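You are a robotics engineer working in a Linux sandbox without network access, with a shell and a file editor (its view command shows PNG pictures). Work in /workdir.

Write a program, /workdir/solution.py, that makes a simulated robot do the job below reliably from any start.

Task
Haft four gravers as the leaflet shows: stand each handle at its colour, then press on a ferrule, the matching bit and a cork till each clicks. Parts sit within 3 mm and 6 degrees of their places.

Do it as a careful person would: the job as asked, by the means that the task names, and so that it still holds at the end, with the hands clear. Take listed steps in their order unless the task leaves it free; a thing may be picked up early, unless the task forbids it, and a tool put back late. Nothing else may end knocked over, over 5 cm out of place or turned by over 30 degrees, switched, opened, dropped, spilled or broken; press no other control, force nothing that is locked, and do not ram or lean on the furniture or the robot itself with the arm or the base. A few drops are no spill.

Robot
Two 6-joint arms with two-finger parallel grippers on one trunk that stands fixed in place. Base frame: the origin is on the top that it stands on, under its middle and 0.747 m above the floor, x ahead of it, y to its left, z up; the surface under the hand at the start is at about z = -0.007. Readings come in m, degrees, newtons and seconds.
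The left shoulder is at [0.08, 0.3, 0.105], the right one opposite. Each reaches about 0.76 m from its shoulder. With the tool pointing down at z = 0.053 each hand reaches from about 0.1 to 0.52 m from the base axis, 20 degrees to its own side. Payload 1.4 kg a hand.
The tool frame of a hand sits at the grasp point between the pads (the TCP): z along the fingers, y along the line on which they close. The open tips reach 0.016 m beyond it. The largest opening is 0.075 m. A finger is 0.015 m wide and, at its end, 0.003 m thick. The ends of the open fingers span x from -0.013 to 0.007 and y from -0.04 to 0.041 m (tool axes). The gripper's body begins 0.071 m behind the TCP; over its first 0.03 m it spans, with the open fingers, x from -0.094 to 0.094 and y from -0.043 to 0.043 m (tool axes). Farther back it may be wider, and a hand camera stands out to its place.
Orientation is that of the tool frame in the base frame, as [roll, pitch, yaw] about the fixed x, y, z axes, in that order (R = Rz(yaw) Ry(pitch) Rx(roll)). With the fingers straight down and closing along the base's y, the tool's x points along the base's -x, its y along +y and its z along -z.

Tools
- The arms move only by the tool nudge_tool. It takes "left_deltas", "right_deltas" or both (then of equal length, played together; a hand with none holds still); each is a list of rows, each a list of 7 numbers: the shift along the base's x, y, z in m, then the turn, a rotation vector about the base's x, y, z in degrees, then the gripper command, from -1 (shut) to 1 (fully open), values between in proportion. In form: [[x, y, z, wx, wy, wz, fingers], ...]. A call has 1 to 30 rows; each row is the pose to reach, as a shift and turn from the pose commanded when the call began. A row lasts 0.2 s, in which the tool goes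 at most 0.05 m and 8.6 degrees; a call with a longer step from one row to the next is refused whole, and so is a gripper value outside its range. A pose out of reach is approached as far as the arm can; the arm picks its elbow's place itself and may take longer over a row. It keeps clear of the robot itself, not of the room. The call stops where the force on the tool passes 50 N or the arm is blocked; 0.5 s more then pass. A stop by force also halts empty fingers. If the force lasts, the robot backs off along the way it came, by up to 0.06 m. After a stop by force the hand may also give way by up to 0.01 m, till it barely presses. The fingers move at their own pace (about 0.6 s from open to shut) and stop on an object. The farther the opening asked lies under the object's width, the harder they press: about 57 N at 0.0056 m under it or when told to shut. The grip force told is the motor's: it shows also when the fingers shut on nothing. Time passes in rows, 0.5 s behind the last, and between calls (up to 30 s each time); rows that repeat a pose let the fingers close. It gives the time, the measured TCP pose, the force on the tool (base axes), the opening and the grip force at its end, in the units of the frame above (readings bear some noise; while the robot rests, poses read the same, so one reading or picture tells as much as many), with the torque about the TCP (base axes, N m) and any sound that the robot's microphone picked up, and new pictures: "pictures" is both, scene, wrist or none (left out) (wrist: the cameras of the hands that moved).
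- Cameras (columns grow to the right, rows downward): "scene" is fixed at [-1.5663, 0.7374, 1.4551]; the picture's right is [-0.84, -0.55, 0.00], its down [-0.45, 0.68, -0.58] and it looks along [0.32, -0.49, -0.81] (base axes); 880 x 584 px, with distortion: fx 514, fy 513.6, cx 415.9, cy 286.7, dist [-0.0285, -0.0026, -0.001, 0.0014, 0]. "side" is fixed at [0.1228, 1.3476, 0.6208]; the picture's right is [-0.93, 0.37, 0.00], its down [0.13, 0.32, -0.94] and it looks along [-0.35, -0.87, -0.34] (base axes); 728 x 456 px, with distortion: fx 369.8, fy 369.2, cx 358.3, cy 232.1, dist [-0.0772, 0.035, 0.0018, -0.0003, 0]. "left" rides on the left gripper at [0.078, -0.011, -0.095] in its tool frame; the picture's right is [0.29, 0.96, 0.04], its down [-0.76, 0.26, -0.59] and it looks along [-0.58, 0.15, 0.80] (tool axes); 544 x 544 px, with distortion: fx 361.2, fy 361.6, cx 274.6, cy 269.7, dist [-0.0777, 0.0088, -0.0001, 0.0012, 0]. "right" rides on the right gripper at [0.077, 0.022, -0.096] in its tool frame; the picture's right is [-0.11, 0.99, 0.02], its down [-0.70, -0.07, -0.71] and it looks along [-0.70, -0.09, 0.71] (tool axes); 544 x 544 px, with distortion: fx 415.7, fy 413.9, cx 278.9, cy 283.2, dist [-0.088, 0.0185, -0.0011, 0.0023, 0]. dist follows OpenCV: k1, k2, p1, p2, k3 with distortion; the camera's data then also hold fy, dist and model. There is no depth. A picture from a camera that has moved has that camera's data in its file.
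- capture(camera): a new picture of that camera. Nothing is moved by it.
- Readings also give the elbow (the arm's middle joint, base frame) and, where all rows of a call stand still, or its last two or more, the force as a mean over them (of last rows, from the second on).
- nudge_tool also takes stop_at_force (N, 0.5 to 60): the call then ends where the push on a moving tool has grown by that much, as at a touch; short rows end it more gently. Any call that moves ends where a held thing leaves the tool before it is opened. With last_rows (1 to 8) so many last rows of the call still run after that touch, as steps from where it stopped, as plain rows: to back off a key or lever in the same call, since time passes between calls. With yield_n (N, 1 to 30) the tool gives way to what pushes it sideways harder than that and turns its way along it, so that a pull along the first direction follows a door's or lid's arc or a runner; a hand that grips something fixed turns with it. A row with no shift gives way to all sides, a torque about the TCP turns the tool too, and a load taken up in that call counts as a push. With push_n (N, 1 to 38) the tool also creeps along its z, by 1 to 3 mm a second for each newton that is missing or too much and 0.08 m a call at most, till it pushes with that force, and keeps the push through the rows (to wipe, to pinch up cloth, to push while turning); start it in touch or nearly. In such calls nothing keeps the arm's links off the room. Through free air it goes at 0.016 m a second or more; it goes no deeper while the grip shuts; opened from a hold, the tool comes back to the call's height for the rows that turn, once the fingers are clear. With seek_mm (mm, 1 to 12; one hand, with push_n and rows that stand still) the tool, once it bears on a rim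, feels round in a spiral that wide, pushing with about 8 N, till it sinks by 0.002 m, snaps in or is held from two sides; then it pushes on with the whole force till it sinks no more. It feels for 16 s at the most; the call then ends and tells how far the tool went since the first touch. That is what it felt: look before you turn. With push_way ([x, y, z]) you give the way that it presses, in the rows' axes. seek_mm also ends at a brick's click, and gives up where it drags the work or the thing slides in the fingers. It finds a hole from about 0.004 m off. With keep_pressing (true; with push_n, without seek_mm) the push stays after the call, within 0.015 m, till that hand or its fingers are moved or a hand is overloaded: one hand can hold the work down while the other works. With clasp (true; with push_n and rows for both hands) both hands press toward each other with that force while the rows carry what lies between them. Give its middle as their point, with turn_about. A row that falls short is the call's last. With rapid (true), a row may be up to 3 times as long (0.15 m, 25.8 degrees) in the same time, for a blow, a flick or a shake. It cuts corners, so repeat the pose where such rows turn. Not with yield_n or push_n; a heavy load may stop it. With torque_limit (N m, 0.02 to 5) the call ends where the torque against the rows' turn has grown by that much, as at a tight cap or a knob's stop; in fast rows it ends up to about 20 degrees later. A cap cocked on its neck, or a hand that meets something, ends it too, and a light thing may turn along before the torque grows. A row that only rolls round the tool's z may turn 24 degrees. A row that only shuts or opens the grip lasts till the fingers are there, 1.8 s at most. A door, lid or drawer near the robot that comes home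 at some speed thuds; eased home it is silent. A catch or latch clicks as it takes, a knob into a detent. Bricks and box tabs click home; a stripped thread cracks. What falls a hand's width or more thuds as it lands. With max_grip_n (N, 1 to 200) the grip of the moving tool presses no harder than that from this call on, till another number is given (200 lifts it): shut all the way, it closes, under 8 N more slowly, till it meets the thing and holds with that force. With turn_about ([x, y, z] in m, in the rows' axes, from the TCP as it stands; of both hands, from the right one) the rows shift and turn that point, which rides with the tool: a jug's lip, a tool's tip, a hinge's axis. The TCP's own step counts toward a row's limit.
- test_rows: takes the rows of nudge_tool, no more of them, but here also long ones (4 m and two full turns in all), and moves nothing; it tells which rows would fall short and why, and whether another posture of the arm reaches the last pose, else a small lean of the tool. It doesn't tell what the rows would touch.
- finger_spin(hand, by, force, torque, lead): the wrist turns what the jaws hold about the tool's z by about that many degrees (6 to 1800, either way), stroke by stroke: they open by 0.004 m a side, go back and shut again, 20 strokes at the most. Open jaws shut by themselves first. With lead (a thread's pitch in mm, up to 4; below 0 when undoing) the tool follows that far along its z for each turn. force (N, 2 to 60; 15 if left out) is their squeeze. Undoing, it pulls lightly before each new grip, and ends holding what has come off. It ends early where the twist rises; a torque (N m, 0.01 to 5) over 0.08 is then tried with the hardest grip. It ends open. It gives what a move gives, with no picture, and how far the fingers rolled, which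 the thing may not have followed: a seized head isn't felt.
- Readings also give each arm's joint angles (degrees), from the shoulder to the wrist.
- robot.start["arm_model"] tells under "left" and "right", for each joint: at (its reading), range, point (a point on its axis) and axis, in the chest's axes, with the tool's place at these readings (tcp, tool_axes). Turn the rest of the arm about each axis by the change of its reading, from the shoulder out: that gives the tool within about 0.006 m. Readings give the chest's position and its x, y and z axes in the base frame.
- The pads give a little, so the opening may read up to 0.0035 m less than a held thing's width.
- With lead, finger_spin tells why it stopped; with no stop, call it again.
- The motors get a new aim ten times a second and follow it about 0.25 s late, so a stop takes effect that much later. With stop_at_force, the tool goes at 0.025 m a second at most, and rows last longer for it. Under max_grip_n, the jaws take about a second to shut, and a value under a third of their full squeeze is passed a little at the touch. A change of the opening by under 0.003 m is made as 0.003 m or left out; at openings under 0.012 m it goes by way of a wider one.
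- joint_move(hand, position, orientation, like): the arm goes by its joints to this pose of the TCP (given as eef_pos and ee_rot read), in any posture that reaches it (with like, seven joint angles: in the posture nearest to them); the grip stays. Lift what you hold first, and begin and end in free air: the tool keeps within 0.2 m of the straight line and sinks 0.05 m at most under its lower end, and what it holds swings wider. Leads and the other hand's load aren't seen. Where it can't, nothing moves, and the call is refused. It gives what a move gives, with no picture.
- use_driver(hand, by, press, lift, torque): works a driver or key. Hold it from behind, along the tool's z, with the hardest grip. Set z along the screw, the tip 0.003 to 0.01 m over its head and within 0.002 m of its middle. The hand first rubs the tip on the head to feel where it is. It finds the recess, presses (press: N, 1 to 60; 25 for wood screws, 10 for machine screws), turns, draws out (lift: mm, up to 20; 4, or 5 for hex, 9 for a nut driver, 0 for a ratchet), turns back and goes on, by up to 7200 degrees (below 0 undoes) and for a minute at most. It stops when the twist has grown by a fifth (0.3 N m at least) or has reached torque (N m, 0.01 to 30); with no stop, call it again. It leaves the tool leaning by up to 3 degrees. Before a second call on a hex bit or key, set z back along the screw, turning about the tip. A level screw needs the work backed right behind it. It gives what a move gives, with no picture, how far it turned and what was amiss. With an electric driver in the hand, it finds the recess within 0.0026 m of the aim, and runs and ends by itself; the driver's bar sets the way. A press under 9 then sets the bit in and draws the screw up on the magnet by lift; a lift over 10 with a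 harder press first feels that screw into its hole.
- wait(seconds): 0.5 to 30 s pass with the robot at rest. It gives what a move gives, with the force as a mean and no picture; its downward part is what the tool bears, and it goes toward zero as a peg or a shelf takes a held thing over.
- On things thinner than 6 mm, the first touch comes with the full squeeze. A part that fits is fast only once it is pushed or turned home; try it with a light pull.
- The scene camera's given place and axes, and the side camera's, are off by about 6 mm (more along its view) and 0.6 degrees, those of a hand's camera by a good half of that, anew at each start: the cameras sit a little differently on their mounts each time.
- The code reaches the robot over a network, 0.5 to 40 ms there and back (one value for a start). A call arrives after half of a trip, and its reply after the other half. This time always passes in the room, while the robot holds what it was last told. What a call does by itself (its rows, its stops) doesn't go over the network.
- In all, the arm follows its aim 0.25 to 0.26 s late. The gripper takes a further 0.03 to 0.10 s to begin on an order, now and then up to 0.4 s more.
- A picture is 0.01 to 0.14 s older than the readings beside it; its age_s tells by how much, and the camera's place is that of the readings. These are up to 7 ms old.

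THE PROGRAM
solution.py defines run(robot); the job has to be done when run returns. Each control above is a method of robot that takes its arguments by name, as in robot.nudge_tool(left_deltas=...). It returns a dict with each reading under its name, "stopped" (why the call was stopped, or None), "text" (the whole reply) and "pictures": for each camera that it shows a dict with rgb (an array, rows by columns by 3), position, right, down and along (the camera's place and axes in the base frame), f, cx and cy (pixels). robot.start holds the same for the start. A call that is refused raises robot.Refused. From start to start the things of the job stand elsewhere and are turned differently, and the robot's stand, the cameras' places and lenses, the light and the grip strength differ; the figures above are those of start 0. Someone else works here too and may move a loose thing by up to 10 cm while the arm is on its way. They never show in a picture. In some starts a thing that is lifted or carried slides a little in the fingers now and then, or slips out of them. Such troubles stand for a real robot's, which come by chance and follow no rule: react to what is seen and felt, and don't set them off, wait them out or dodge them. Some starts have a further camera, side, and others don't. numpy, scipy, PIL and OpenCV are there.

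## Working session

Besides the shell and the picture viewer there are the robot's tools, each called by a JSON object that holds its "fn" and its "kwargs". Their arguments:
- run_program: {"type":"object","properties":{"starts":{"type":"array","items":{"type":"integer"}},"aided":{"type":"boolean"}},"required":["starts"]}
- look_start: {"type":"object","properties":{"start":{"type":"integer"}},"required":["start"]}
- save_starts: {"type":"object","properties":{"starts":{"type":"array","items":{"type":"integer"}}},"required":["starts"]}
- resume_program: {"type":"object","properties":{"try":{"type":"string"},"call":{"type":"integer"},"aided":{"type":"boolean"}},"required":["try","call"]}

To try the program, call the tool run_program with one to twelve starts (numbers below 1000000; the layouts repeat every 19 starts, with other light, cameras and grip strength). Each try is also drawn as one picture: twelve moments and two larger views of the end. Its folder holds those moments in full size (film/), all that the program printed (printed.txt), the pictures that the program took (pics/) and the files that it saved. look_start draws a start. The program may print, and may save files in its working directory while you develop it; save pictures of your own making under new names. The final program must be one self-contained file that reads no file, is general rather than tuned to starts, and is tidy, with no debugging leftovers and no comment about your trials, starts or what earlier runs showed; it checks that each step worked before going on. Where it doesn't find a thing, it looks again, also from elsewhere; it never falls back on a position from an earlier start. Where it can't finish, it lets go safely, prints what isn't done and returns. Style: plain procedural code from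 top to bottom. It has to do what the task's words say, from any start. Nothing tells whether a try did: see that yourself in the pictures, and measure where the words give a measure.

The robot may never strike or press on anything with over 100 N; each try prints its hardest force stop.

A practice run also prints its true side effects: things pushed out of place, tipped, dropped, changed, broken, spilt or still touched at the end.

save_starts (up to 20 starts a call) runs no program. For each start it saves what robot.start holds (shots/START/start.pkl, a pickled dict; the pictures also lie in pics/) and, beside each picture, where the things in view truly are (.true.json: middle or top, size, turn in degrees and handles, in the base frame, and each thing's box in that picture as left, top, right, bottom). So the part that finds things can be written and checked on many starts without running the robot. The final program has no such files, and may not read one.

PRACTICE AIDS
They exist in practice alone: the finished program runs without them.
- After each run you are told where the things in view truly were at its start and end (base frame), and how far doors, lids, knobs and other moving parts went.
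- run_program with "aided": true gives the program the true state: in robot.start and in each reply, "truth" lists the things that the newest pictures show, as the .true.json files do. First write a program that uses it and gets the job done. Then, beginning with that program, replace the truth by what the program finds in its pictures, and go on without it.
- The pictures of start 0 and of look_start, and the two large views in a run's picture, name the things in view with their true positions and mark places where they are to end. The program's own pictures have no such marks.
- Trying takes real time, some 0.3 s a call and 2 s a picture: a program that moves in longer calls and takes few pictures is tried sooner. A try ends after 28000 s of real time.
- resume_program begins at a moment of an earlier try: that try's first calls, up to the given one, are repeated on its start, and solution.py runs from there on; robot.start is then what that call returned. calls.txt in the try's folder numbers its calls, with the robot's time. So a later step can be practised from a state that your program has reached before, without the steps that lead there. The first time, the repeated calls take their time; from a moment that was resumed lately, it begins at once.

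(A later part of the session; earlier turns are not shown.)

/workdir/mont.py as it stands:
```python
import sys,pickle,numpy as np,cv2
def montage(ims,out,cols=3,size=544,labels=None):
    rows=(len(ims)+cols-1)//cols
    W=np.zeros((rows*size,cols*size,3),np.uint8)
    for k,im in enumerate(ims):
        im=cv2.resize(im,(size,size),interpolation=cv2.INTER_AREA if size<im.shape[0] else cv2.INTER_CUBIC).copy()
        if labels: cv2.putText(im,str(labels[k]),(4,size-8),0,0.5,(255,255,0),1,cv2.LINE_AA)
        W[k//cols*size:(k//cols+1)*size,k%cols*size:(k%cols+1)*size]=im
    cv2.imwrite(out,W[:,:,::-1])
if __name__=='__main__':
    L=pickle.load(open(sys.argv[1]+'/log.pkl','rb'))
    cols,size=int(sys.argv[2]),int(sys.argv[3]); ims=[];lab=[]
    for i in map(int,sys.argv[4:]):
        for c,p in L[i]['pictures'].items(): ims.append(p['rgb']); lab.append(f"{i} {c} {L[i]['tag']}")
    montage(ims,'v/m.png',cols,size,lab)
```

{"fn": "run_program", "kwargs": {"starts": [80,81,82,83,84,85,86,87,88,89,90,91]}}

```text
start 80: the program ran to its end; ended at 1132 s after 621 calls; force stops 0; side effects: none; picture: runs/031_start80/film.png
truly, at the start (base frame, m): red banded handle middle [0.242, 0.2, 0.038], turned 156.0 degrees; blue banded handle middle [0.348, 0.2, 0.038], turned -101.0 degrees; green banded handle middle [0.446, 0.323, 0.007], turned 145.0 degrees; yellow banded handle middle [0.299, 0.249, 0.038], turned -101.0 degrees; red banded bit middle [0.278, -0.149, 0.052], turned 1.0 degrees; cork guard middle [0.382, 0.121, 0.016], turned -101.0 degrees; blue banded bit middle [0.328, -0.139, 0.053], turned -101.0 degrees; cork guard middle [0.371, 0.07, 0.016], turned -101.0 degrees; green banded bit middle [0.176, -0.109, 0.053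], turned -156.0 degrees; yellow banded bit middle [0.226, -0.119, 0.053], turned -89.0 degrees; cork guard middle [0.395, -0.118, 0.002], turned 171.0 degrees; graver leaflet middle [0.542, -0.095, 0.126], turned -101.0 degrees; iron hafting holder middle [0.288, 0.06, 0.017], turned -101.0 degrees; graver parts board middle [0.288, 0.06, 0.009], turned -101.0 degrees; teal lamp box middle [0.478, 0.349, -0.234], turned -101.0 degrees; label feeder middle [0.376, 0.42, -0.227], turned -101.0 degrees
truly, at the end (base frame, m): red banded handle middle [0.308, 0.136, 0.045], turned 158.0 degrees; blue banded handle middle [0.299, 0.085, 0.045], turned -130.0 degrees; green banded handle middle [0.288, 0.034, 0.045], turned 32.0 degrees; yellow banded handle middle [0.278, -0.016, 0.045], turned -147.0 degrees; brass ferrule middle [0.308, 0.136, 0.072], turned -86.0 degrees; red banded bit middle [0.308, 0.136, 0.106], turned 151.0 degrees; cork guard middle [0.308, 0.136, 0.146], turned -56.0 degrees; brass ferrule middle [0.299, 0.085, 0.072], turned -86.0 degrees; blue banded bit middle [0.299, 0.085, 0.106], turned -28.0 degrees; cork guard middle [0.299, 0.085, 0.146], turned -41.0 degrees; green banded bit middle [0.288, 0.034, 0.106], turned -95.0 degrees; cork guard middle [0.278, -0.016, 0.146], turned -74.0 degrees; yellow banded bit middle [0.278, -0.016, 0.106], turned -29.0 degrees; cork guard middle [0.288, 0.034, 0.146], turned 167.0 degrees; iron hafting holder middle [0.288, 0.06, 0.017], turned -101.0 degrees; graver parts board middle [0.288, 0.06, 0.009], turned -101.0 degrees
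All four gravers are hafted.

start 81: the program ran to its end; ended at 1017 s after 578 calls; force stops 0; side effects: none; picture: runs/031_start81/film.png
truly, at the start (base frame, m): red banded handle middle [0.361, 0.185, 0.035], turned -96.0 degrees; blue banded handle middle [0.258, 0.195, 0.035], turned -96.0 degrees; green banded handle middle [0.386, 0.127, 0.035], turned 59.0 degrees; yellow banded handle middle [0.31, 0.19, 0.035], turned -96.0 degrees; brass ferrule middle [0.241, 0.109, 0.007], turned 169.0 degrees; cork guard middle [0.404, 0.069, 0.013], turned -96.0 degrees; brass ferrule middle [0.244, 0.033, 0.007], turned -96.0 degrees; blue banded bit middle [0.375, -0.196, 0.05], turned 153.0 degrees; cork guard middle [0.399, 0.017, 0.013], turned -96.0 degrees; brass ferrule middle [0.239, -0.018, 0.007], turned -96.0 degrees; cork guard middle [0.361, -0.259, -0.002], turned -37.0 degrees; brass ferrule middle [0.234, -0.07, 0.007], turned -96.0 degrees; yellow banded bit middle [0.323, -0.19, 0.05], turned -96.0 degrees; cork guard middle [0.427, -0.233, -0.002], turned -87.0 degrees; graver parts board middle [0.316, 0.0, 0.006], turned -96.0 degrees; iron hafting holder middle [0.316, 0.0, 0.014], turned -96.0 degrees
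truly, at the end (base frame, m): red banded handle middle [0.329, 0.076, 0.042], turned -128.0 degrees; blue banded handle middle [0.323, 0.025, 0.042], turned -125.0 degrees; green banded handle middle [0.319, -0.027, 0.042], turned 45.0 degrees; yellow banded handle middle [0.314, -0.079, 0.042], turned -126.0 degrees; brass ferrule middle [0.329, 0.076, 0.069], turned -163.0 degrees; red banded bit middle [0.329, 0.077, 0.103], turned -173.0 degrees; cork guard middle [0.329, 0.077, 0.143], turned -18.0 degrees; cork guard middle [0.314, -0.078, 0.143], turned 172.0 degrees; brass ferrule middle [0.319, -0.027, 0.069], turned -65.0 degrees; green banded bit middle [0.319, -0.027, 0.103], turned -57.0 degrees; cork guard middle [0.319, -0.027, 0.143], turned 164.0 degrees; brass ferrule middle [0.314, -0.079, 0.069], turned -80.0 degrees; yellow banded bit middle [0.314, -0.078, 0.103], turned -126.0 degrees; cork guard middle [0.323, 0.025, 0.143], turned 166.0 degrees; iron hafting holder middle [0.317, 0.0, 0.014], turned -96.0 degrees; graver parts board middle [0.316, 0.0, 0.006], turned -96.0 degrees
The cork slipped out of the fingers.
All four gravers are hafted.

start 82: the program ran to its end; ended at 1108 s after 636 calls; force stops 0; side effects: none; picture: runs/031_start82/film.png
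truly, at the start (base frame, m): red banded handle middle [0.288, 0.12, 0.039], turned -84.0 degrees; blue banded handle middle [0.253, 0.067, 0.039], turned 13.0 degrees; green banded handle middle [0.364, 0.091, 0.039], turned 159.0 degrees; yellow banded handle middle [0.19, 0.067, 0.039], turned -136.0 degrees; red banded bit middle [0.33, -0.261, 0.054], turned 107.0 degrees; cork guard middle [0.355, 0.014, 0.017], turned -84.0 degrees; blue banded bit middle [0.277, -0.267, 0.054], turned -98.0 degrees; cork guard middle [0.361, -0.038, 0.017], turned -84.0 degrees; green banded bit middle [0.382, -0.255, 0.054], turned 137.0 degrees; cork guard middle [0.424, -0.154, 0.002], turned -38.0 degrees; yellow banded bit middle [0.225, -0.272, 0.054], turned -128.0 degrees; cork guard middle [0.413, -0.052, 0.002], turned -163.0 degrees; graver leaflet middle [0.552, -0.088, 0.126], turned -82.0 degrees; graver parts board middle [0.283, -0.073, 0.009], turned -84.0 degrees; iron hafting holder middle [0.283, -0.073, 0.018], turned -84.0 degrees; red bell box middle [0.366, 0.358, -0.227], turned -84.0 degrees
truly, at the end (base frame, m): red banded handle middle [0.279, 0.005, 0.046], turned -99.0 degrees; blue banded handle middle [0.285, -0.047, 0.046], turned -19.0 degrees; green banded handle middle [0.29, -0.099, 0.046], turned 132.0 degrees; yellow banded handle middle [0.297, -0.152, 0.046], turned -138.0 degrees; red banded bit middle [0.279, 0.005, 0.109], turned 136.0 degrees; cork guard middle [0.29, -0.099, 0.149], turned -174.0 degrees; blue banded bit middle [0.285, -0.047, 0.108], turned -20.0 degrees; cork guard middle [0.297, -0.152, 0.149], turned -173.0 degrees; green banded bit middle [0.29, -0.099, 0.108], turned -178.0 degrees; cork guard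 middle [0.285, -0.047, 0.149], turned 164.0 degrees; yellow banded bit middle [0.297, -0.152, 0.108], turned 140.0 degrees; cork guard middle [0.279, 0.006, 0.149], turned 150.0 degrees; graver parts board middle [0.283, -0.073, 0.009], turned -84.0 degrees; iron hafting holder middle [0.283, -0.074, 0.018], turned -84.0 degrees; label feeder middle [0.258, 0.296, -0.227], turned -84.0 degrees; red bell box middle [0.366, 0.358, -0.227], turned -84.0 degrees
truly, parts that move: brown carton back bottom flap turns from 90 (shut) to 0 (open) degrees: 0 at the start, 0 to 0 on the way, 0 at the end
All four gravers are hafted.

start 83: the program crashed; ended at 853 s after 514 calls; force stops 0; side effects: hg cork2 is still touched; picture: runs/031_start83/film.png
truly, at the start (base frame, m): red banded handle middle [0.298, 0.14, 0.039], turned -76.0 degrees; blue banded handle middle [0.228, 0.083, 0.039], turned 9.0 degrees; green banded handle middle [0.349, 0.153, 0.039], turned -76.0 degrees; yellow banded handle middle [0.247, 0.127, 0.039], turned -76.0 degrees; red banded bit middle [0.342, -0.24, 0.054], turned -76.0 degrees; cork guard middle [0.378, 0.114, 0.013], turned 173.0 degrees; blue banded bit middle [0.443, -0.215, 0.054], turned -38.0 degrees; cork guard middle [0.332, 0.097, 0.013], turned -122.0 degrees; green banded bit middle [0.291, -0.253, 0.054], turned -137.0 degrees; cork guard middle [0.479, -0.177, 0.002], turned -155.0 degrees; yellow banded bit middle [0.392, -0.228, 0.054], turned 15.0 degrees; cork guard middle [0.471, -0.015, 0.002], turned 109.0 degrees; graver parts board middle [0.32, -0.05, 0.01], turned -76.0 degrees; iron hafting holder middle [0.32, -0.05, 0.018], turned -76.0 degrees; graver leaflet middle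 [0.594, 0.027, 0.127], turned -74.0 degrees; red bell box middle [0.342, 0.389, -0.226], turned -76.0 degrees
truly, at the end (base frame, m): red banded handle middle [0.306, 0.027, 0.046], turned -120.0 degrees; blue banded handle middle [0.318, -0.023, 0.046], turned 24.0 degrees; green banded handle middle [0.332, -0.074, 0.046], turned -106.0 degrees; yellow banded handle middle [0.344, -0.124, 0.046], turned -91.0 degrees; red banded bit middle [0.306, 0.027, 0.108], turned 0.0 degrees; cork guard middle [0.377, 0.112, 0.013], turned -105.0 degrees; brass ferrule middle [0.306, 0.027, 0.074], turned -60.0 degrees; blue banded bit middle [0.318, -0.023, 0.108], turned -7.0 degrees; cork guard middle [0.33, 0.097, 0.013], turned 165.0 degrees; brass ferrule middle [0.318, -0.023, 0.074], turned -60.0 degrees; green banded bit middle [0.332, -0.074, 0.108], turned -108.0 degrees; cork guard middle [0.287, -0.185, 0.013], turned -90.0 degrees; brass ferrule middle [0.344, -0.124, 0.074], turned -17.0 degrees; yellow banded bit middle [0.344, -0.124, 0.108], turned 105.0 degrees; cork guard middle [0.471, -0.015, 0.002], turned 109.0 degrees; graver parts board middle [0.32, -0.05, 0.01], turned -76.0 degrees
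The cork slipped out of the fingers.
Traceback (most recent call last):
  File "solution.py", line 1926, in run
    haft_gravers()
    ~~~~~~~~~~~~^^
  File "solution.py", line 1919, in haft_gravers
    elif not deliver(plan["hand"], plan["part"]["kind"] == kind):
             ~~~~~~~^^^^^^^^^^^^^^^^^^^^^^^^^^^^^^^^^^^^^^^^^^^^
  File "solution.py", line 1891, in deliver
    put_down(hand, goal)
    ~~~~~~~~^^^^^^^^^^^^
  File "solution.py", line 1876, in put_down
    lose(release(hand, goal["opening"]))
         ~~~~~~~^^^^^^^^^^^^^^^^^^^^^^^
  File "solution.py", line 1723, in release
    lift = hover_height(job[hand]["held"]["kind"], job[hand]["hold"], tool_pose(hand))
                        ~~~~~~~~~~~~~~~~~^^^^^^^^
TypeError: 'NoneType' object is not subscriptable

start 84: the program ran to its end; ended at 914 s after 528 calls; force stops 0; side effects: none; picture: runs/031_start84/film.png
truly, at the start (base frame, m): red banded handle middle [0.356, 0.17, 0.042], turned -90.0 degrees; blue banded handle middle [0.2, 0.143, 0.031], turned -67.0 degrees; green banded handle middle [0.407, 0.17, 0.042], turned -90.0 degrees; yellow banded handle middle [0.305, 0.17, 0.042], turned -90.0 degrees; brass ferrule middle [0.257, 0.091, 0.015], turned 6.0 degrees; red banded bit middle [0.408, -0.201, 0.057], turned 35.0 degrees; cork guard middle [0.415, 0.132, 0.018], turned 93.0 degrees; brass ferrule middle [0.257, 0.01, 0.015], turned -90.0 degrees; blue banded bit middle [0.255, -0.201, 0.057], turned -137.0 degrees; cork guard middle [0.391, 0.1, 0.018], turned 178.0 degrees; brass ferrule middle [0.257, -0.041, 0.015], turned -90.0 degrees; green banded bit middle [0.357, -0.201, 0.057], turned -160.0 degrees; cork guard middle [0.458, -0.044,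 0.006], turned 84.0 degrees; yellow banded bit middle [0.306, -0.201, 0.057], turned 169.0 degrees; cork guard middle [0.471, -0.208, 0.006], turned 139.0 degrees; graver parts board middle [0.331, -0.016, 0.014], turned -90.0 degrees
truly, at the end (base frame, m): red banded handle middle [0.335, 0.061, 0.049], turned -119.0 degrees; blue banded handle middle [0.335, 0.01, 0.049], turned -98.0 degrees; green banded handle middle [0.337, -0.041, 0.049], turned -119.0 degrees; yellow banded handle middle [0.336, -0.092, 0.049], turned -122.0 degrees; red banded bit middle [0.336, 0.06, 0.11], turned -24.0 degrees; cork guard middle [0.336, -0.092, 0.149], turned -107.0 degrees; blue banded bit middle [0.335, 0.01, 0.11], turned -168.0 degrees; cork guard middle [0.336, 0.06, 0.149], turned -179.0 degrees; green banded bit middle [0.337, -0.041, 0.11], turned -88.0 degrees; yellow banded bit middle [0.336, -0.092, 0.11], turned -133.0 degrees; cork guard middle [0.336, 0.01, 0.149], turned 180.0 degrees; graver parts board middle [0.331, -0.016, 0.014], turned -90.0 degrees; iron hafting holder middle [0.331, -0.016, 0.022], turned -90.0 degrees; label feeder middle [0.346, 0.354, -0.222], turned -90.0 degrees; red bell box middle [0.46, 0.405, -0.222], turned -90.0 degrees
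All four gravers are hafted.

start 85: the program ran to its end; ended at 966 s after 534 calls; force stops 0; side effects: none; picture: runs/031_start85/film.png
truly, at the start (base frame, m): red banded handle middle [0.295, 0.251, 0.045], turned -86.0 degrees; green banded handle middle [0.349, 0.256, 0.045], turned -86.0 degrees; yellow banded handle middle [0.24, 0.247, 0.045], turned -86.0 degrees; red banded bit middle [0.193, -0.163, 0.058], turned -66.0 degrees; cork guard middle [0.37, 0.202, 0.018], turned 82.0 degrees; blue banded bit middle [0.27, -0.151, 0.061], turned -4.0 degrees; cork guard middle [0.332, 0.184, 0.018], turned -177.0 degrees; green banded bit middle [0.38, -0.142, 0.061], turned -54.0 degrees; cork guard middle [0.432, -0.034, 0.007], turned -15.0 degrees; yellow banded bit middle [0.325, -0.147, 0.061], turned -86.0 degrees; cork guard middle [0.416, -0.217, 0.007], turned -133.0 degrees; iron hafting holder middle [0.283, 0.05, 0.023], turned -86.0 degrees; graver leaflet middle [0.57, 0.046, 0.131], turned -87.0 degrees; graver parts board middle [0.283, 0.05, 0.015], turned -86.0 degrees; label feeder middle [0.27, 0.42, -0.222], turned -86.0 degrees; red bell box middle [0.38, 0.479, -0.222], turned -86.0 degrees
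truly, at the end (base frame, m): red banded handle middle [0.282, 0.133, 0.053], turned -116.0 degrees; green banded handle middle [0.29, 0.023, 0.053], turned -115.0 degrees; yellow banded handle middle [0.294, -0.031, 0.053], turned -129.0 degrees; red banded bit middle [0.282, 0.133, 0.118], turned 10.0 degrees; cork guard middle [0.286, 0.078, 0.16], turned -143.0 degrees; blue banded bit middle [0.286, 0.078, 0.118], turned 25.0 degrees; cork guard middle [0.282, 0.133, 0.16], turned 172.0 degrees; green banded bit middle [0.29, 0.023, 0.118], turned -23.0 degrees; cork guard middle [0.29, 0.022, 0.16], turned -165.0 degrees; yellow banded bit middle [0.294, -0.031, 0.118], turned -26.0 degrees; cork guard middle [0.294, -0.031, 0.16], turned -74.0 degrees; iron hafting holder middle [0.283, 0.05, 0.023], turned -86.0 degrees; graver parts board middle [0.283, 0.05, 0.015], turned -86.0 degrees; label feeder middle [0.27, 0.42, -0.222], turned -86.0 degrees; red bell box middle [0.38, 0.479, -0.222], turned -86.0 degrees; order board middle [0.339, 0.426, -0.266], turned -86.0 degrees
All four gravers are hafted.

start 86: the program ran to its end; ended at 1149 s after 625 calls; force stops 0; side effects: none; picture: runs/031_start86/film.png
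truly, at the start (base frame, m): red banded handle middle [0.327, 0.147, 0.042], turned -92.0 degrees; blue banded handle middle [0.221, 0.151, 0.042], turned -92.0 degrees; green banded handle middle [0.372, 0.114, 0.042], turned 64.0 degrees; yellow banded handle middle [0.274, 0.149, 0.042], turned -92.0 degrees; brass ferrule middle [0.217, 0.067, 0.014], turned 145.0 degrees; red banded bit middle [0.26, -0.235, 0.057], turned -92.0 degrees; blue banded bit middle [0.313, -0.237, 0.057], turned 24.0 degrees; cork guard middle [0.309, 0.09, 0.017], turned 100.0 degrees; green banded bit middle [0.207, -0.233, 0.057], turned -92.0 degrees; cork guard middle [0.42, -0.147, 0.008], turned -4.0 degrees; yellow banded bit middle [0.365, -0.239, 0.057], turned -46.0 degrees; cork guard middle [0.395, -0.245, 0.017], turned 95.0 degrees; graver parts board middle [0.293, -0.044, 0.013], turned -92.0 degrees; iron hafting holder middle [0.293, -0.044, 0.021], turned -92.0 degrees; graver leaflet middle [0.574, -0.04, 0.13], turned -89.0 degrees; label feeder middle [0.323, 0.325, -0.224], turned -92.0 degrees
truly, at the end (base frame, m): red banded handle middle [0.301, 0.035, 0.05], turned -108.0 degrees; blue banded handle middle [0.299, -0.018, 0.05], turned -166.0 degrees; green banded handle middle [0.297, -0.071, 0.05], turned 34.0 degrees; yellow banded handle middle [0.296, -0.123, 0.05], turned -123.0 degrees; red banded bit middle [0.301, 0.035, 0.112], turned -122.0 degrees; cork guard middle [0.297, -0.071, 0.153], turned 180.0 degrees; brass ferrule middle [0.301, 0.035, 0.077], turned -61.0 degrees; blue banded bit middle [0.299, -0.018, 0.112], turned 25.0 degrees; cork guard middle [0.301, 0.035, 0.153], turned 75.0 degrees; green banded bit middle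 [0.297, -0.071, 0.112], turned -48.0 degrees; cork guard middle [0.296, -0.124, 0.153], turned 87.0 degrees; brass ferrule middle [0.296, -0.123, 0.077], turned -108.0 degrees; yellow banded bit middle [0.296, -0.123, 0.112], turned -17.0 degrees; cork guard middle [0.299, -0.018, 0.153], turned -173.0 degrees; graver parts board middle [0.293, -0.044, 0.013], turned -92.0 degrees; iron hafting holder middle [0.293, -0.044, 0.021], turned -92.0 degrees
All four gravers are hafted.

start 87: the program ran to its end; ended at 951 s after 515 calls; force stops 0; side effects: none; picture: runs/031_start87/film.png
truly, at the start (base frame, m): red banded handle middle [0.272, 0.222, 0.045], turned -94.0 degrees; blue banded handle middle [0.165, 0.229, 0.045], turned -94.0 degrees; green banded handle middle [0.324, 0.173, 0.045], turned 174.0 degrees; yellow banded handle middle [0.219, 0.226, 0.045], turned -94.0 degrees; brass ferrule middle [0.178, 0.127, 0.017], turned -167.0 degrees; red banded bit middle [0.194, -0.163, 0.061], turned -127.0 degrees; brass ferrule middle [0.157, 0.061, 0.017], turned -94.0 degrees; blue banded bit middle [0.301, -0.17, 0.061], turned -94.0 degrees; cork guard middle [0.335, 0.121, 0.019], turned -164.0 degrees; brass ferrule middle [0.153, 0.008, 0.017], turned -94.0 degrees; green banded bit middle [0.147, -0.14, 0.06], turned -81.0 degrees; cork guard middle [0.32, -0.255, 0.008], turned -150.0 degrees; brass ferrule middle [0.15, -0.046, 0.017], turned -94.0 degrees; yellow banded bit middle [0.247, -0.166, 0.061], turned -94.0 degrees; cork guard middle [0.367, -0.172, 0.008], turned -96.0 degrees; graver leaflet middle [0.514, 0.087, 0.132], turned -95.0 degrees
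truly, at the end (base frame, m): red banded handle middle [0.243, 0.109, 0.053], turned -138.0 degrees; blue banded handle middle [0.239, 0.056, 0.053], turned 175.0 degrees; yellow banded handle middle [0.233, -0.052, 0.053], turned -155.0 degrees; red banded bit middle [0.243, 0.109, 0.116], turned -50.0 degrees; cork guard middle [0.24, 0.056, 0.158], turned 62.0 degrees; blue banded bit middle [0.239, 0.056, 0.117], turned -6.0 degrees; cork guard middle [0.243, 0.109, 0.157], turned 76.0 degrees; brass ferrule middle [0.243, 0.109, 0.081], turned -63.0 degrees; green banded bit middle [0.236, 0.003, 0.117], turned -76.0 degrees; cork guard middle [0.233, -0.051, 0.157], turned -90.0 degrees; brass ferrule middle [0.233, -0.052, 0.081], turned -49.0 degrees; yellow banded bit middle [0.233, -0.051, 0.116], turned -48.0 degrees; cork guard middle [0.236, 0.003, 0.158], turned -150.0 degrees; address label middle [0.247, 0.4, -0.183], turned -94.0 degrees; iron hafting holder middle [0.233, 0.03, 0.024], turned -94.0 degrees; label feeder middle [0.273, 0.398, -0.221], turned -94.0 degrees
All four gravers are hafted.

start 88: the program ran to its end; ended at 1145 s after 638 calls; force stops 0; side effects: none; picture: runs/031_start88/film.png
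truly, at the start (base frame, m): red banded handle middle [0.366, 0.126, 0.04], turned -92.0 degrees; blue banded handle middle [0.19, 0.186, 0.028], turned -67.0 degrees; green banded handle middle [0.43, 0.041, 0.04], turned 127.0 degrees; yellow banded handle middle [0.312, 0.128, 0.04], turned -92.0 degrees; red banded bit middle [0.298, -0.263, 0.055], turned 113.0 degrees; cork guard middle [0.337, 0.074, 0.014], turned -67.0 degrees; blue banded bit middle [0.352, -0.265, 0.055], turned -40.0 degrees; cork guard middle [0.416, -0.045, 0.017], turned -92.0 degrees; green banded bit middle [0.405, -0.267, 0.055], turned -26.0 degrees; cork guard middle [0.484, -0.14, 0.002], turned -160.0 degrees; cork guard middle [0.47, -0.101, 0.002], turned -174.0 degrees; graver parts board middle [0.332, -0.069, 0.01], turned -92.0 degrees; iron hafting holder middle [0.332, -0.069, 0.018], turned -92.0 degrees; graver leaflet middle [0.624, -0.098, 0.126], turned -93.0 degrees; label feeder middle [0.361, 0.301, -0.227], turned -92.0 degrees; red bell box middle [0.477, 0.346, -0.227], turned -92.0 degrees
truly, at the end (base frame, m): red banded handle middle [0.34, 0.011, 0.047], turned -108.0 degrees; blue banded handle middle [0.339, -0.043, 0.047], turned -110.0 degrees; green banded handle middle [0.336, -0.096, 0.047], turned 111.0 degrees; yellow banded handle middle [0.335, -0.15, 0.047], turned -108.0 degrees; red banded bit middle [0.34, 0.011, 0.111], turned 94.0 degrees; cork guard middle [0.341, 0.011, 0.152], turned 55.0 degrees; blue banded bit middle [0.339, -0.043, 0.111], turned 6.0 degrees; cork guard middle [0.335, -0.15, 0.152], turned -123.0 degrees; green banded bit middle [0.337, -0.096, 0.111], turned 48.0 degrees; cork guard middle [0.339,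 -0.043, 0.152], turned 171.0 degrees; yellow banded bit middle [0.335, -0.15, 0.111], turned 122.0 degrees; cork guard middle [0.337, -0.096, 0.152], turned -160.0 degrees; graver parts board middle [0.332, -0.069, 0.01], turned -92.0 degrees; iron hafting holder middle [0.332, -0.069, 0.018], turned -92.0 degrees; label feeder middle [0.361, 0.301, -0.227], turned -92.0 degrees; red bell box middle [0.477, 0.346, -0.227], turned -92.0 degrees
All four gravers are hafted.

start 89: the program ran to its end; ended at 1176 s after 672 calls; force stops 0; side effects: none; picture: runs/031_start89/film.png
truly, at the start (base frame, m): red banded handle middle [0.337, 0.072, 0.043], turned -97.0 degrees; blue banded handle middle [0.284, 0.047, 0.043], turned -53.0 degrees; green banded handle middle [0.388, 0.066, 0.043], turned -97.0 degrees; yellow banded handle middle [0.232, 0.063, 0.043], turned 111.0 degrees; brass ferrule middle [0.224, -0.023, 0.016], turned -97.0 degrees; red banded bit middle [0.187, -0.284, 0.058], turned 99.0 degrees; cork guard middle [0.323, 0.031, 0.018], turned 160.0 degrees; brass ferrule middle [0.217, -0.074, 0.016], turned -97.0 degrees; blue banded bit middle [0.34, -0.303, 0.058], turned -97.0 degrees; cork guard middle [0.365, 0.035, 0.018], turned 169.0 degrees; brass ferrule middle [0.21, -0.125, 0.016], turned -97.0 degrees; green banded bit middle [0.289, -0.297, 0.058], turned 77.0 degrees; cork guard middle [0.39, -0.239, 0.012], turned -37.0 degrees; brass ferrule middle [0.204, -0.176, 0.016], turned -97.0 degrees; yellow banded bit middle [0.238, -0.29, 0.058], turned 52.0 degrees; cork guard middle [0.429, -0.222, 0.008], turned -155.0 degrees
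truly, at the end (base frame, m): red banded handle middle [0.302, -0.032, 0.051], turned -141.0 degrees; blue banded handle middle [0.296, -0.083, 0.051], turned -53.0 degrees; green banded handle middle [0.288, -0.135, 0.051], turned -128.0 degrees; yellow banded handle middle [0.282, -0.185, 0.051], turned 96.0 degrees; brass ferrule middle [0.296, -0.083, 0.078], turned -134.0 degrees; red banded bit middle [0.302, -0.032, 0.111], turned 178.0 degrees; cork guard middle [0.302, -0.032, 0.151], turned 55.0 degrees; blue banded bit middle [0.295, -0.083, 0.111], turned -55.0 degrees; cork guard middle [0.282, -0.185, 0.151], turned -86.0 degrees; brass ferrule middle [0.302, -0.032, 0.078], turned -74.0 degrees; green banded bit middle [0.288, -0.135, 0.111], turned 107.0 degrees; cork guard middle [0.288, -0.135, 0.151], turned -106.0 degrees; brass ferrule middle [0.288, -0.135, 0.078], turned -134.0 degrees; cork guard middle [0.295, -0.083, 0.151], turned -156.0 degrees; graver parts board middle [0.288, -0.109, 0.015], turned -97.0 degrees; iron hafting holder middle [0.287, -0.108, 0.023], turned -97.0 degrees
All four gravers are hafted.

start 90: the program ran to its end; ended at 988 s after 585 calls; force stops 0; side effects: none; picture: runs/031_start90/film.png
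truly, at the start (base frame, m): red banded handle middle [0.342, 0.121, 0.043], turned -88.0 degrees; blue banded handle middle [0.178, 0.112, 0.031], turned -88.0 degrees; green banded handle middle [0.393, 0.067, 0.043], turned -27.0 degrees; yellow banded handle middle [0.289, 0.119, 0.043], turned -88.0 degrees; red banded bit middle [0.247, -0.289, 0.055], turned 44.0 degrees; cork guard middle [0.402, 0.01, 0.021], turned -88.0 degrees; blue banded bit middle [0.305, -0.267, 0.058], turned -77.0 degrees; cork guard middle [0.326, 0.06, 0.017], turned 78.0 degrees; green banded bit middle [0.411, -0.262, 0.058], turned -142.0 degrees; cork guard middle [0.471, -0.213, 0.006], turned -119.0 degrees; yellow banded bit middle [0.358, -0.264, 0.058], turned -149.0 degrees; cork guard middle [0.436, -0.338, 0.006], turned 132.0 degrees; graver parts board middle [0.324, -0.073, 0.014], turned -88.0 degrees; iron hafting holder middle [0.324, -0.073, 0.022], turned -88.0 degrees; graver leaflet middle [0.599, -0.036, 0.13], turned -89.0 degrees; label feeder middle [0.324, 0.297, -0.223], turned -88.0 degrees
truly, at the end (base frame, m): red banded handle middle [0.326, 0.007, 0.051], turned -104.0 degrees; blue banded handle middle [0.327, -0.047, 0.051], turned -89.0 degrees; green banded handle middle [0.33, -0.1, 0.051], turned -70.0 degrees; yellow banded handle middle [0.332, -0.152, 0.051], turned -116.0 degrees; brass ferrule middle [0.327, -0.047, 0.078], turned -44.0 degrees; red banded bit middle [0.326, 0.007, 0.113], turned 106.0 degrees; cork guard middle [0.332, -0.152, 0.154], turned -117.0 degrees; brass ferrule middle [0.326, 0.007, 0.078], turned -57.0 degrees; blue banded bit middle [0.328, -0.047, 0.113], turned 10.0 degrees; cork guard middle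 [0.33, -0.1, 0.154], turned -173.0 degrees; brass ferrule middle [0.33, -0.1, 0.078], turned -66.0 degrees; green banded bit middle [0.33, -0.1, 0.113], turned -111.0 degrees; cork guard middle [0.326, 0.007, 0.154], turned -147.0 degrees; yellow banded bit middle [0.332, -0.152, 0.113], turned -134.0 degrees; cork guard middle [0.328, -0.046, 0.154], turned -178.0 degrees; graver parts board middle [0.324, -0.073, 0.014], turned -88.0 degrees
truly, parts that move: brown carton right bottom flap turns from 90 (shut) to 0 (open) degrees: -0 at the start, -0 to -0 on the way, -0 at the end
All four gravers are hafted.

start 91: the program ran to its end; ended at 1015 s after 585 calls; force stops 0; side effects: none; picture: runs/031_start91/film.png
truly, at the start (base frame, m): red banded handle middle [0.393, 0.136, 0.041], turned 1.0 degrees; blue banded handle middle [0.141, 0.205, 0.029], turned 90.0 degrees; green banded handle middle [0.328, 0.142, 0.041], turned -123.0 degrees; yellow banded handle middle [0.254, 0.16, 0.041], turned -86.0 degrees; brass ferrule middle [0.213, 0.103, 0.013], turned 2.0 degrees; red banded bit middle [0.356, -0.185, 0.056], turned -1.0 degrees; cork guard middle [0.248, 0.114, 0.016], turned -124.0 degrees; brass ferrule middle [0.237, 0.02, 0.013], turned -85.0 degrees; blue banded bit middle [0.304, -0.19, 0.056], turned -111.0 degrees; cork guard middle [0.392, 0.033, 0.019], turned -85.0 degrees; green banded bit middle [0.253, -0.194, 0.056], turned 69.0 degrees; cork guard middle [0.409, -0.264, 0.004], turned -25.0 degrees; yellow banded bit middle [0.408, -0.181, 0.056], turned 146.0 degrees; cork guard middle [0.472, -0.034, 0.004], turned 135.0 degrees; graver leaflet middle [0.609, -0.071, 0.129], turned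 -82.0 degrees; graver parts board middle [0.315, 0.0, 0.012], turned -85.0 degrees
truly, at the end (base frame, m): red banded handle middle [0.312, 0.078, 0.048], turned -18.0 degrees; blue banded handle middle [0.317, 0.026, 0.048], turned 89.0 degrees; green banded handle middle [0.322, -0.026, 0.048], turned -138.0 degrees; yellow banded handle middle [0.326, -0.077, 0.048], turned -118.0 degrees; brass ferrule middle [0.322, -0.026, 0.075], turned 26.0 degrees; red banded bit middle [0.312, 0.078, 0.11], turned -45.0 degrees; cork guard middle [0.322, -0.026, 0.149], turned 141.0 degrees; brass ferrule middle [0.326, -0.077, 0.075], turned -61.0 degrees; blue banded bit middle [0.317, 0.026, 0.109], turned -110.0 degrees; cork guard middle [0.312, 0.078, 0.149], turned -70.0 degrees; brass ferrule middle [0.317, 0.026, 0.075], turned -56.0 degrees; green banded bit middle [0.322, -0.026, 0.11], turned 54.0 degrees; cork guard middle [0.317, 0.026, 0.149], turned 163.0 degrees; brass ferrule middle [0.312, 0.078, 0.075], turned -69.0 degrees; yellow banded bit middle [0.326, -0.077, 0.109], turned 160.0 degrees; cork guard middle [0.326, -0.077, 0.149], turned 148.0 degrees
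All four gravers are hafted.
```

View /workdir/runs/031_start83/film.png

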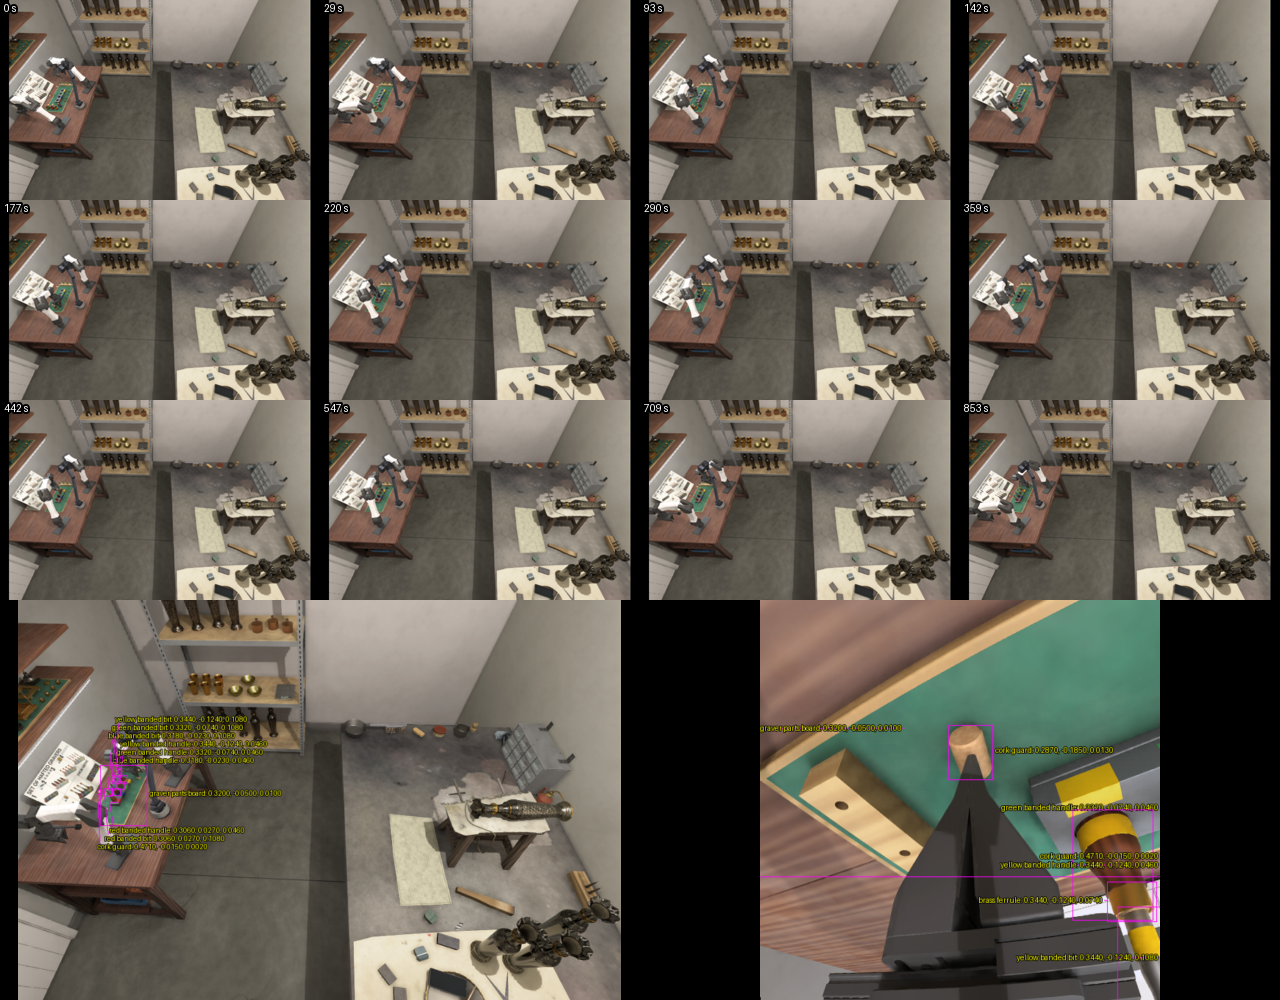

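```bash
cd /workdir && nproc; cat dev.py; cat lib.py; tail -22 runs/031_start83/calls.txt; ls runs/031_start83/pics | tail -6
```

```text
2

# ---- dev only
import pickle,time,traceback
np.set_printoptions(precision=1,suppress=True,linewidth=220)
LOG=[]; SNAP={}; FITS=[]
def say(*a): print(len(LOG)-1,*a,file=open('say.txt','a'))
def slim(r):
    d=dict(r); d['pictures']={c:{k:v for k,v in p.items() if k!='rgb'} for c,p in r['pictures'].items()}; return d
class Spy:
    def __init__(s,r): s.r=r; s.start=r.start; s.Refused=r.Refused; LOG.append(slim(r.start))
    def nudge_tool(s,**k):
        try: r=s.r.nudge_tool(**k)
        except s.Refused as e: say('REFUSED',e); raise
        d=slim(r); d['args']=k; d['before']={h:{n:np.copy(job[h][n]) for n in('aim','joints','bias','lag','way')} for h in SIDE}; LOG.append(d)
        x=[l for l in r['text'].split('\n') if not l.startswith(('left_','right_','chest','time_s','left joints','right joints','truth'))]
        if x: say('   !!',[l[:110] for l in x])
        return r
def snap(tag):
    J={k:v for k,v in job.items() if k not in('robot','reply')}
    for h in SIDE: J[h]={k:v for k,v in job[h].items() if k!='view'}
    SNAP[len(LOG)-1,tag]=pickle.dumps(J)
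def wrap(name):
    def deco(f):
        old=globals()[name]; globals()[name]=lambda *a,**k: f(old,*a,**k)
    return deco
def onboard(p): return (carry(np.linalg.inv(job['board']),p)*1000).round().astype(int)
def desc(tool,hold):
    z=tool[:3,2]; return 'phi %.0f z(%.0f,%.0f) y%.1f'%(np.arctan2(-hold[0,2],-hold[2,2])/DEG,np.arctan2(z[1],z[0])/DEG,np.arccos(-z[2])/DEG,hold[1,2])
def tw(a,b): t=twist_between(a,b); return np.r_[t[:3]*1000,t[3:]/DEG]
@wrap('fit_part')
def _(old,part,pose,cov,views):
    f=old(part,pose,cov,views); FITS.append((part,pose,f)); del FITS[:-40]
    import sys; c=sys._getframe(2).f_code.co_name
    if c in('measure_loose','top_of','find_on_gravers'): say('   fit',c,name_of(part),f['found'],f['sought'],tw(pose,f['pose']))
    if c=='look' and f['sought']>45 and f['share']<.4: say('   weak',name_of(part),onboard(pose[:3,3]),f['found'],f['sought'])
    return f
FIX=[]
@wrap('fix_on')
def _(old,view,name,*a):
    f=old(view,name,*a); FIX.append('%s %d/%d'%(name[0],f['found'],f['sought'])); return f
@wrap('look')
def _(old,h):
    snap('look'); FIX.clear(); H=job['holder']; v=old(h); say('  look',h[0],*FIX,'res',tw(tool_pose(h),v['tool'])[:3],'H',tw(H,job['holder'])[[0,1,5]],'' if job['holder_known'] else 'HOLDER LOST'); return v
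@wrap('measure_hold')
def _(old,h,v):
    b=job[h]['hold']; FITS.clear(); old(h,v); say('   hold',['%d/%d'%(f['found'],f['sought']) for _,_,f in FITS[::2]],tw(b,job[h]['hold']),'%.1f'%job[h]['held']['hole'] if job[h]['held']['kind']=='cork' else '')
@wrap('lose')
def _(old,p): say('LOSE',name_of(p),onboard(p['pose'][:3,3])); old(p)
@wrap('calibrate')
def _(old,V):
    ok=old(V); say('calibrated',ok,job['board'][:3,3]*1000,'%.1f'%(job['mm']*483000),''.join('01'[v['located']] for v in V),job['sockets'],tw(job['board'],job['holder'])[[0,1,5]],onboard(job['leaflet'][:3,3]) if ok else ''); return ok
@wrap('find_parts')
def _(old,V,*a):
    M=missing_parts(); t=time.process_time(); snap('find'); SNAP[len(LOG)-1,'views']=pickle.dumps([{k:x for k,x in v.items() if k!='image'} for v in V]); old(V,*a)
    for p in M:
        if p['pose'] is not None: say('  found',name_of(p),onboard(p['pose'][:3,3]),(p['pose'][:3,3]*1000).round(),p['pose'][:3,2],'%.1f'%p['hole'] if p['kind']=='cork' else '')
    say(' find',len(V),'views %.0fs'%(time.process_time()-t),'missing',[name_of(p) for p in missing_parts()])
@wrap('photograph')
def _(old,h): v=old(h); v['i']=len(LOG)-1; return v
@wrap('search')
def _(old,*a): say('SEARCH',[name_of(p) for p in missing_parts()],job['holder_known']); return old(*a)
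@wrap('find_hole')
def _(old,c):
    b=c['hole']; P=c['pose']; old(c)
    if b!=c['hole']: say('HOLE %.1f -> %.1f'%(b,c['hole']),'lost' if c['pose'] is None else 'flipped' if c['pose'][:3,2]@P[:3,2]<0 else '')
@wrap('plan_ahead')
def _(old,k):
    snap('plan'); job['t0']=time.process_time(); p=old(k)
    if p: say('EARLY')
    return p
@wrap('choose_pick')
def _(old,P):
    p=old(P)
    if np.isinf(p['cost']): say('NO PLAN',[(name_of(q),onboard(q['pose'][:3,3])) for q in P])
    return p
@wrap('pick_up')
def _(old,plan):
    p=plan['part']; h=plan['hand']; hold=np.linalg.inv(plan['tool'])@p['pose']
    say('PICK',name_of(p),onboard(p['pose'][:3,3]),h,'cost %.1f'%plan['cost'],desc(plan['tool'],hold),np.array(grip_on(p['kind'],hold))*1000,'t',job['reply']['time_s'],'plan %.0fs'%(time.process_time()-job['t0']))
    ok=old(plan); say(' picked' if ok else ' PICK FAILED',job[h]['width'],tw(hold,job[h]['hold']) if ok else ''); return ok
@wrap('choose_goal')
def _(old,h,m):
    snap('goal'); g=old(h,m); say(' goal',g['index'],'cost %.1f'%g['cost'],desc(g['tool'],job[h]['hold'])); return g
@wrap('route')
def _(old,h,q):
    r=old(h,q)
    if not r or min(x for _,x in r)<.005: snap('route'); say('  route' if r else '  NO ROUTE',h[0],[int(x*1000) for _,x in r],(q/DEG).tolist() if not r else '')
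    return r
@wrap('reach')
def _(old,h,*a):
    ok=old(h,*a)
    if not ok: say('  REACH FAILED',job[h]['joints']/DEG)
    return ok
TR=[]
def note(h,tag):
    if TR:
        d=(carry(tool_pose(h),TR[0][0])-TR[0][1])*1000; TR.append('%s:(%.1f %.1f %.1f|%.0f)'%(tag,*d,job['reply'][h+'_ft_force'][2]))
@wrap('trim')
def _(old,h,*a): r=old(h,*a); note(h,'trim'); return r
@wrap('push')
def _(old,h,pt,f,*a):
    if len(TR)==2: note(h,'low')
    r=old(h,pt,f,*a); note(h,'%.0f%s'%(f,'*'*('heard' in job['reply']))); return r
FORCE_TAMP=False
@wrap('press')
def _(old,h,l,m,d,f):
    held=job[h]['held']
    TR[:]=[(l,m)]; tilt=(tool_pose(h)@job[h]['hold'])[:2,2]/DEG; r=old(h,l,m,d,0 if held and FORCE_TAMP else f); say(' TAMP' if not held else ' HOME' if '*' in ''.join(TR[1:]) or (f==0 and r>d-.003) else ' JAM','tilt',tilt,*TR[1:]); TR.clear(); return r
@wrap('run')
def _(old,robot):
    try: old(Spy(robot))
    except Exception: print(traceback.format_exc()[-200:]); say('CRASH',traceback.format_exc())
    finally:
        snap('end'); say('END',LOG[-1]['time_s'],[len(s) for s in job['stacks']],'cpu %.0f'%time.process_time()); pickle.dump((LOG,SNAP),open('log.pkl','wb'))
RESUME=None
if RESUME:
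    def begin(robot): job['robot']=robot
    def survey():
        L,S=pickle.load(open('/workdir/runs/%s/log.pkl'%RESUME[0],'rb')); rb=job['robot']; job.update(pickle.loads(S[RESUME[1],'goal'])); job['robot']=rb
        for h in SIDE: job[h].setdefault('unsure',0.0); photograph(h)
        h=[h for h in SIDE if job[h]['held']][0]; PROBE(h); say('RESULT',deliver(h,True)); return RESUME[2]
    def PROBE(h):
        g=choose_goal(h,True); a=job[h]; m=mouth_for('cork',g['index'])+.025*UP; travel(h,joints_for(h,upright(h,g['tool'],m+.02*UP))); rng=np.random.default_rng(1)
        for k in range(RESUME[3]):
            loc=point_on('cork',a['hold'],0); reach(h,upright(h,g['tool'],m+.02*UP),.01); reach(h,upright(h,g['tool'],m+GAP*UP),.01,.002); aim=m+rng.normal(0,[.001,.001,0]); n=len(LOG)
            trim(h,loc,aim,.0003); z=(carry(tool_pose(h),loc)-aim)[2]*1000; lower(h,loc,aim[2]); say('PROBE',len(LOG)-n,'z %.1f'%z,(carry(tool_pose(h),loc)-aim)*1000,(tool_pose(h)@a['hold'])[:2,2]/DEG)
import glob,pickle,sys,time
for _f in sorted(glob.glob('/workdir/src/p*.py')): exec(compile(open(_f).read(),_f,'exec'))
from mont import montage
np.set_printoptions(precision=2,suppress=True,linewidth=200)
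def given_cam(r,h):
    p=r['pictures'][h]; return frame(p['position'],Rotation.from_matrix(np.c_[p['right'],p['down'],p['along']]).as_matrix())
def overlay(view,pts,box=None,z=1,col=(0,255,255),im=None):
    u=project(view,pts)
    if box is None: x0=y0=0; w=view['image'].shape[0]
    elif box=='auto':
        lo,hi=np.clip(u.min(0),0,543),np.clip(u.max(0),0,543); w=int(max(hi-lo)*1.3+10); x0,y0=((lo+hi)/2-w/2).astype(int); z=400/w
    else: x0,y0,w=box
    im=cv2.warpAffine(view['image'].astype(np.uint8),np.array([[z,0,-x0*z],[0,z,-y0*z]],float),(int(w*z),int(w*z)),flags=cv2.INTER_CUBIC)
    for p in u: cv2.circle(im,tuple(np.round((p-[x0,y0])*z*8).astype(int)),8,col,-1,cv2.LINE_AA,3)
    return im

import json
def truth_of(start):
    T=[]
    for f in sorted(glob.glob(f'/workdir/shots/{start}/pics/*.true.json')):
        for t in json.load(open(f))['things']:
            if not any(t['name']==u['name'] and t['centre']==u['centre'] for u in T): T.append(t)
    return T
def load_old(run,last=99):
    L=pickle.load(open(f'/workdir/runs/{run}/log.pkl','rb'))
    job.clear(); job.update(mm=MM,sockets=[None]*4,holder_known=False,stacks=[[],[],[],[]],parts=[])
    V=[]
    for i,r in enumerate(L[:last]):
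        if i==0 or not r['pictures']: continue
        h=list(r['pictures'])[0]; v=make_view(r,h); v['i']=i
        v['joints']=solve_joints(h,read_tool(r,h)); v['way']=np.clip((v['joints']-solve_joints(h,read_tool(L[i-1],h)))/(.3*DEG),-1,1); V.append(v)
    for h in SIDE:
        m0=np.linalg.inv(read_tool(L[0],h))@given_cam(L[0],h); job[h]=dict(mount=m0,errors=np.zeros((6,6)),gain=np.ones(3))
    return L,V
def truth_parts(T):
    P=[]
    for t in T:
        kind={'handle':'handle','ferrule':'ferrule','bit':'bit','guard':'cork'}.get(t['name'].split()[-1])
        if not kind: continue
        P.append(dict(kind=kind,colour=t['name'].split()[0] if kind in('handle','bit') else None,pose=frame(t['centre']),tilt=t['tilt'],yaw=t['yaw']))
    return P
493 807.8 s nudge_tool
494 808.8 s nudge_tool
495 810.7 s nudge_tool
496 812.6 s nudge_tool
497 814.1 s nudge_tool
498 815.8 s nudge_tool
499 816.5 s nudge_tool
500 821.0 s nudge_tool
501 821.8 s nudge_tool
502 823.4 s nudge_tool
503 826.2 s nudge_tool
504 826.9 s nudge_tool
505 828.5 s nudge_tool
506 842.7 s nudge_tool
507 844.6 s nudge_tool
508 845.6 s nudge_tool
509 846.5 s nudge_tool
510 847.4 s nudge_tool
511 848.3 s nudge_tool
512 849.2 s nudge_tool
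513 851.1 s nudge_tool
514 853.1 s nudge_tool
544_right.json
544_right.png
546_right.json
546_right.png
549_right.json
549_right.png
```

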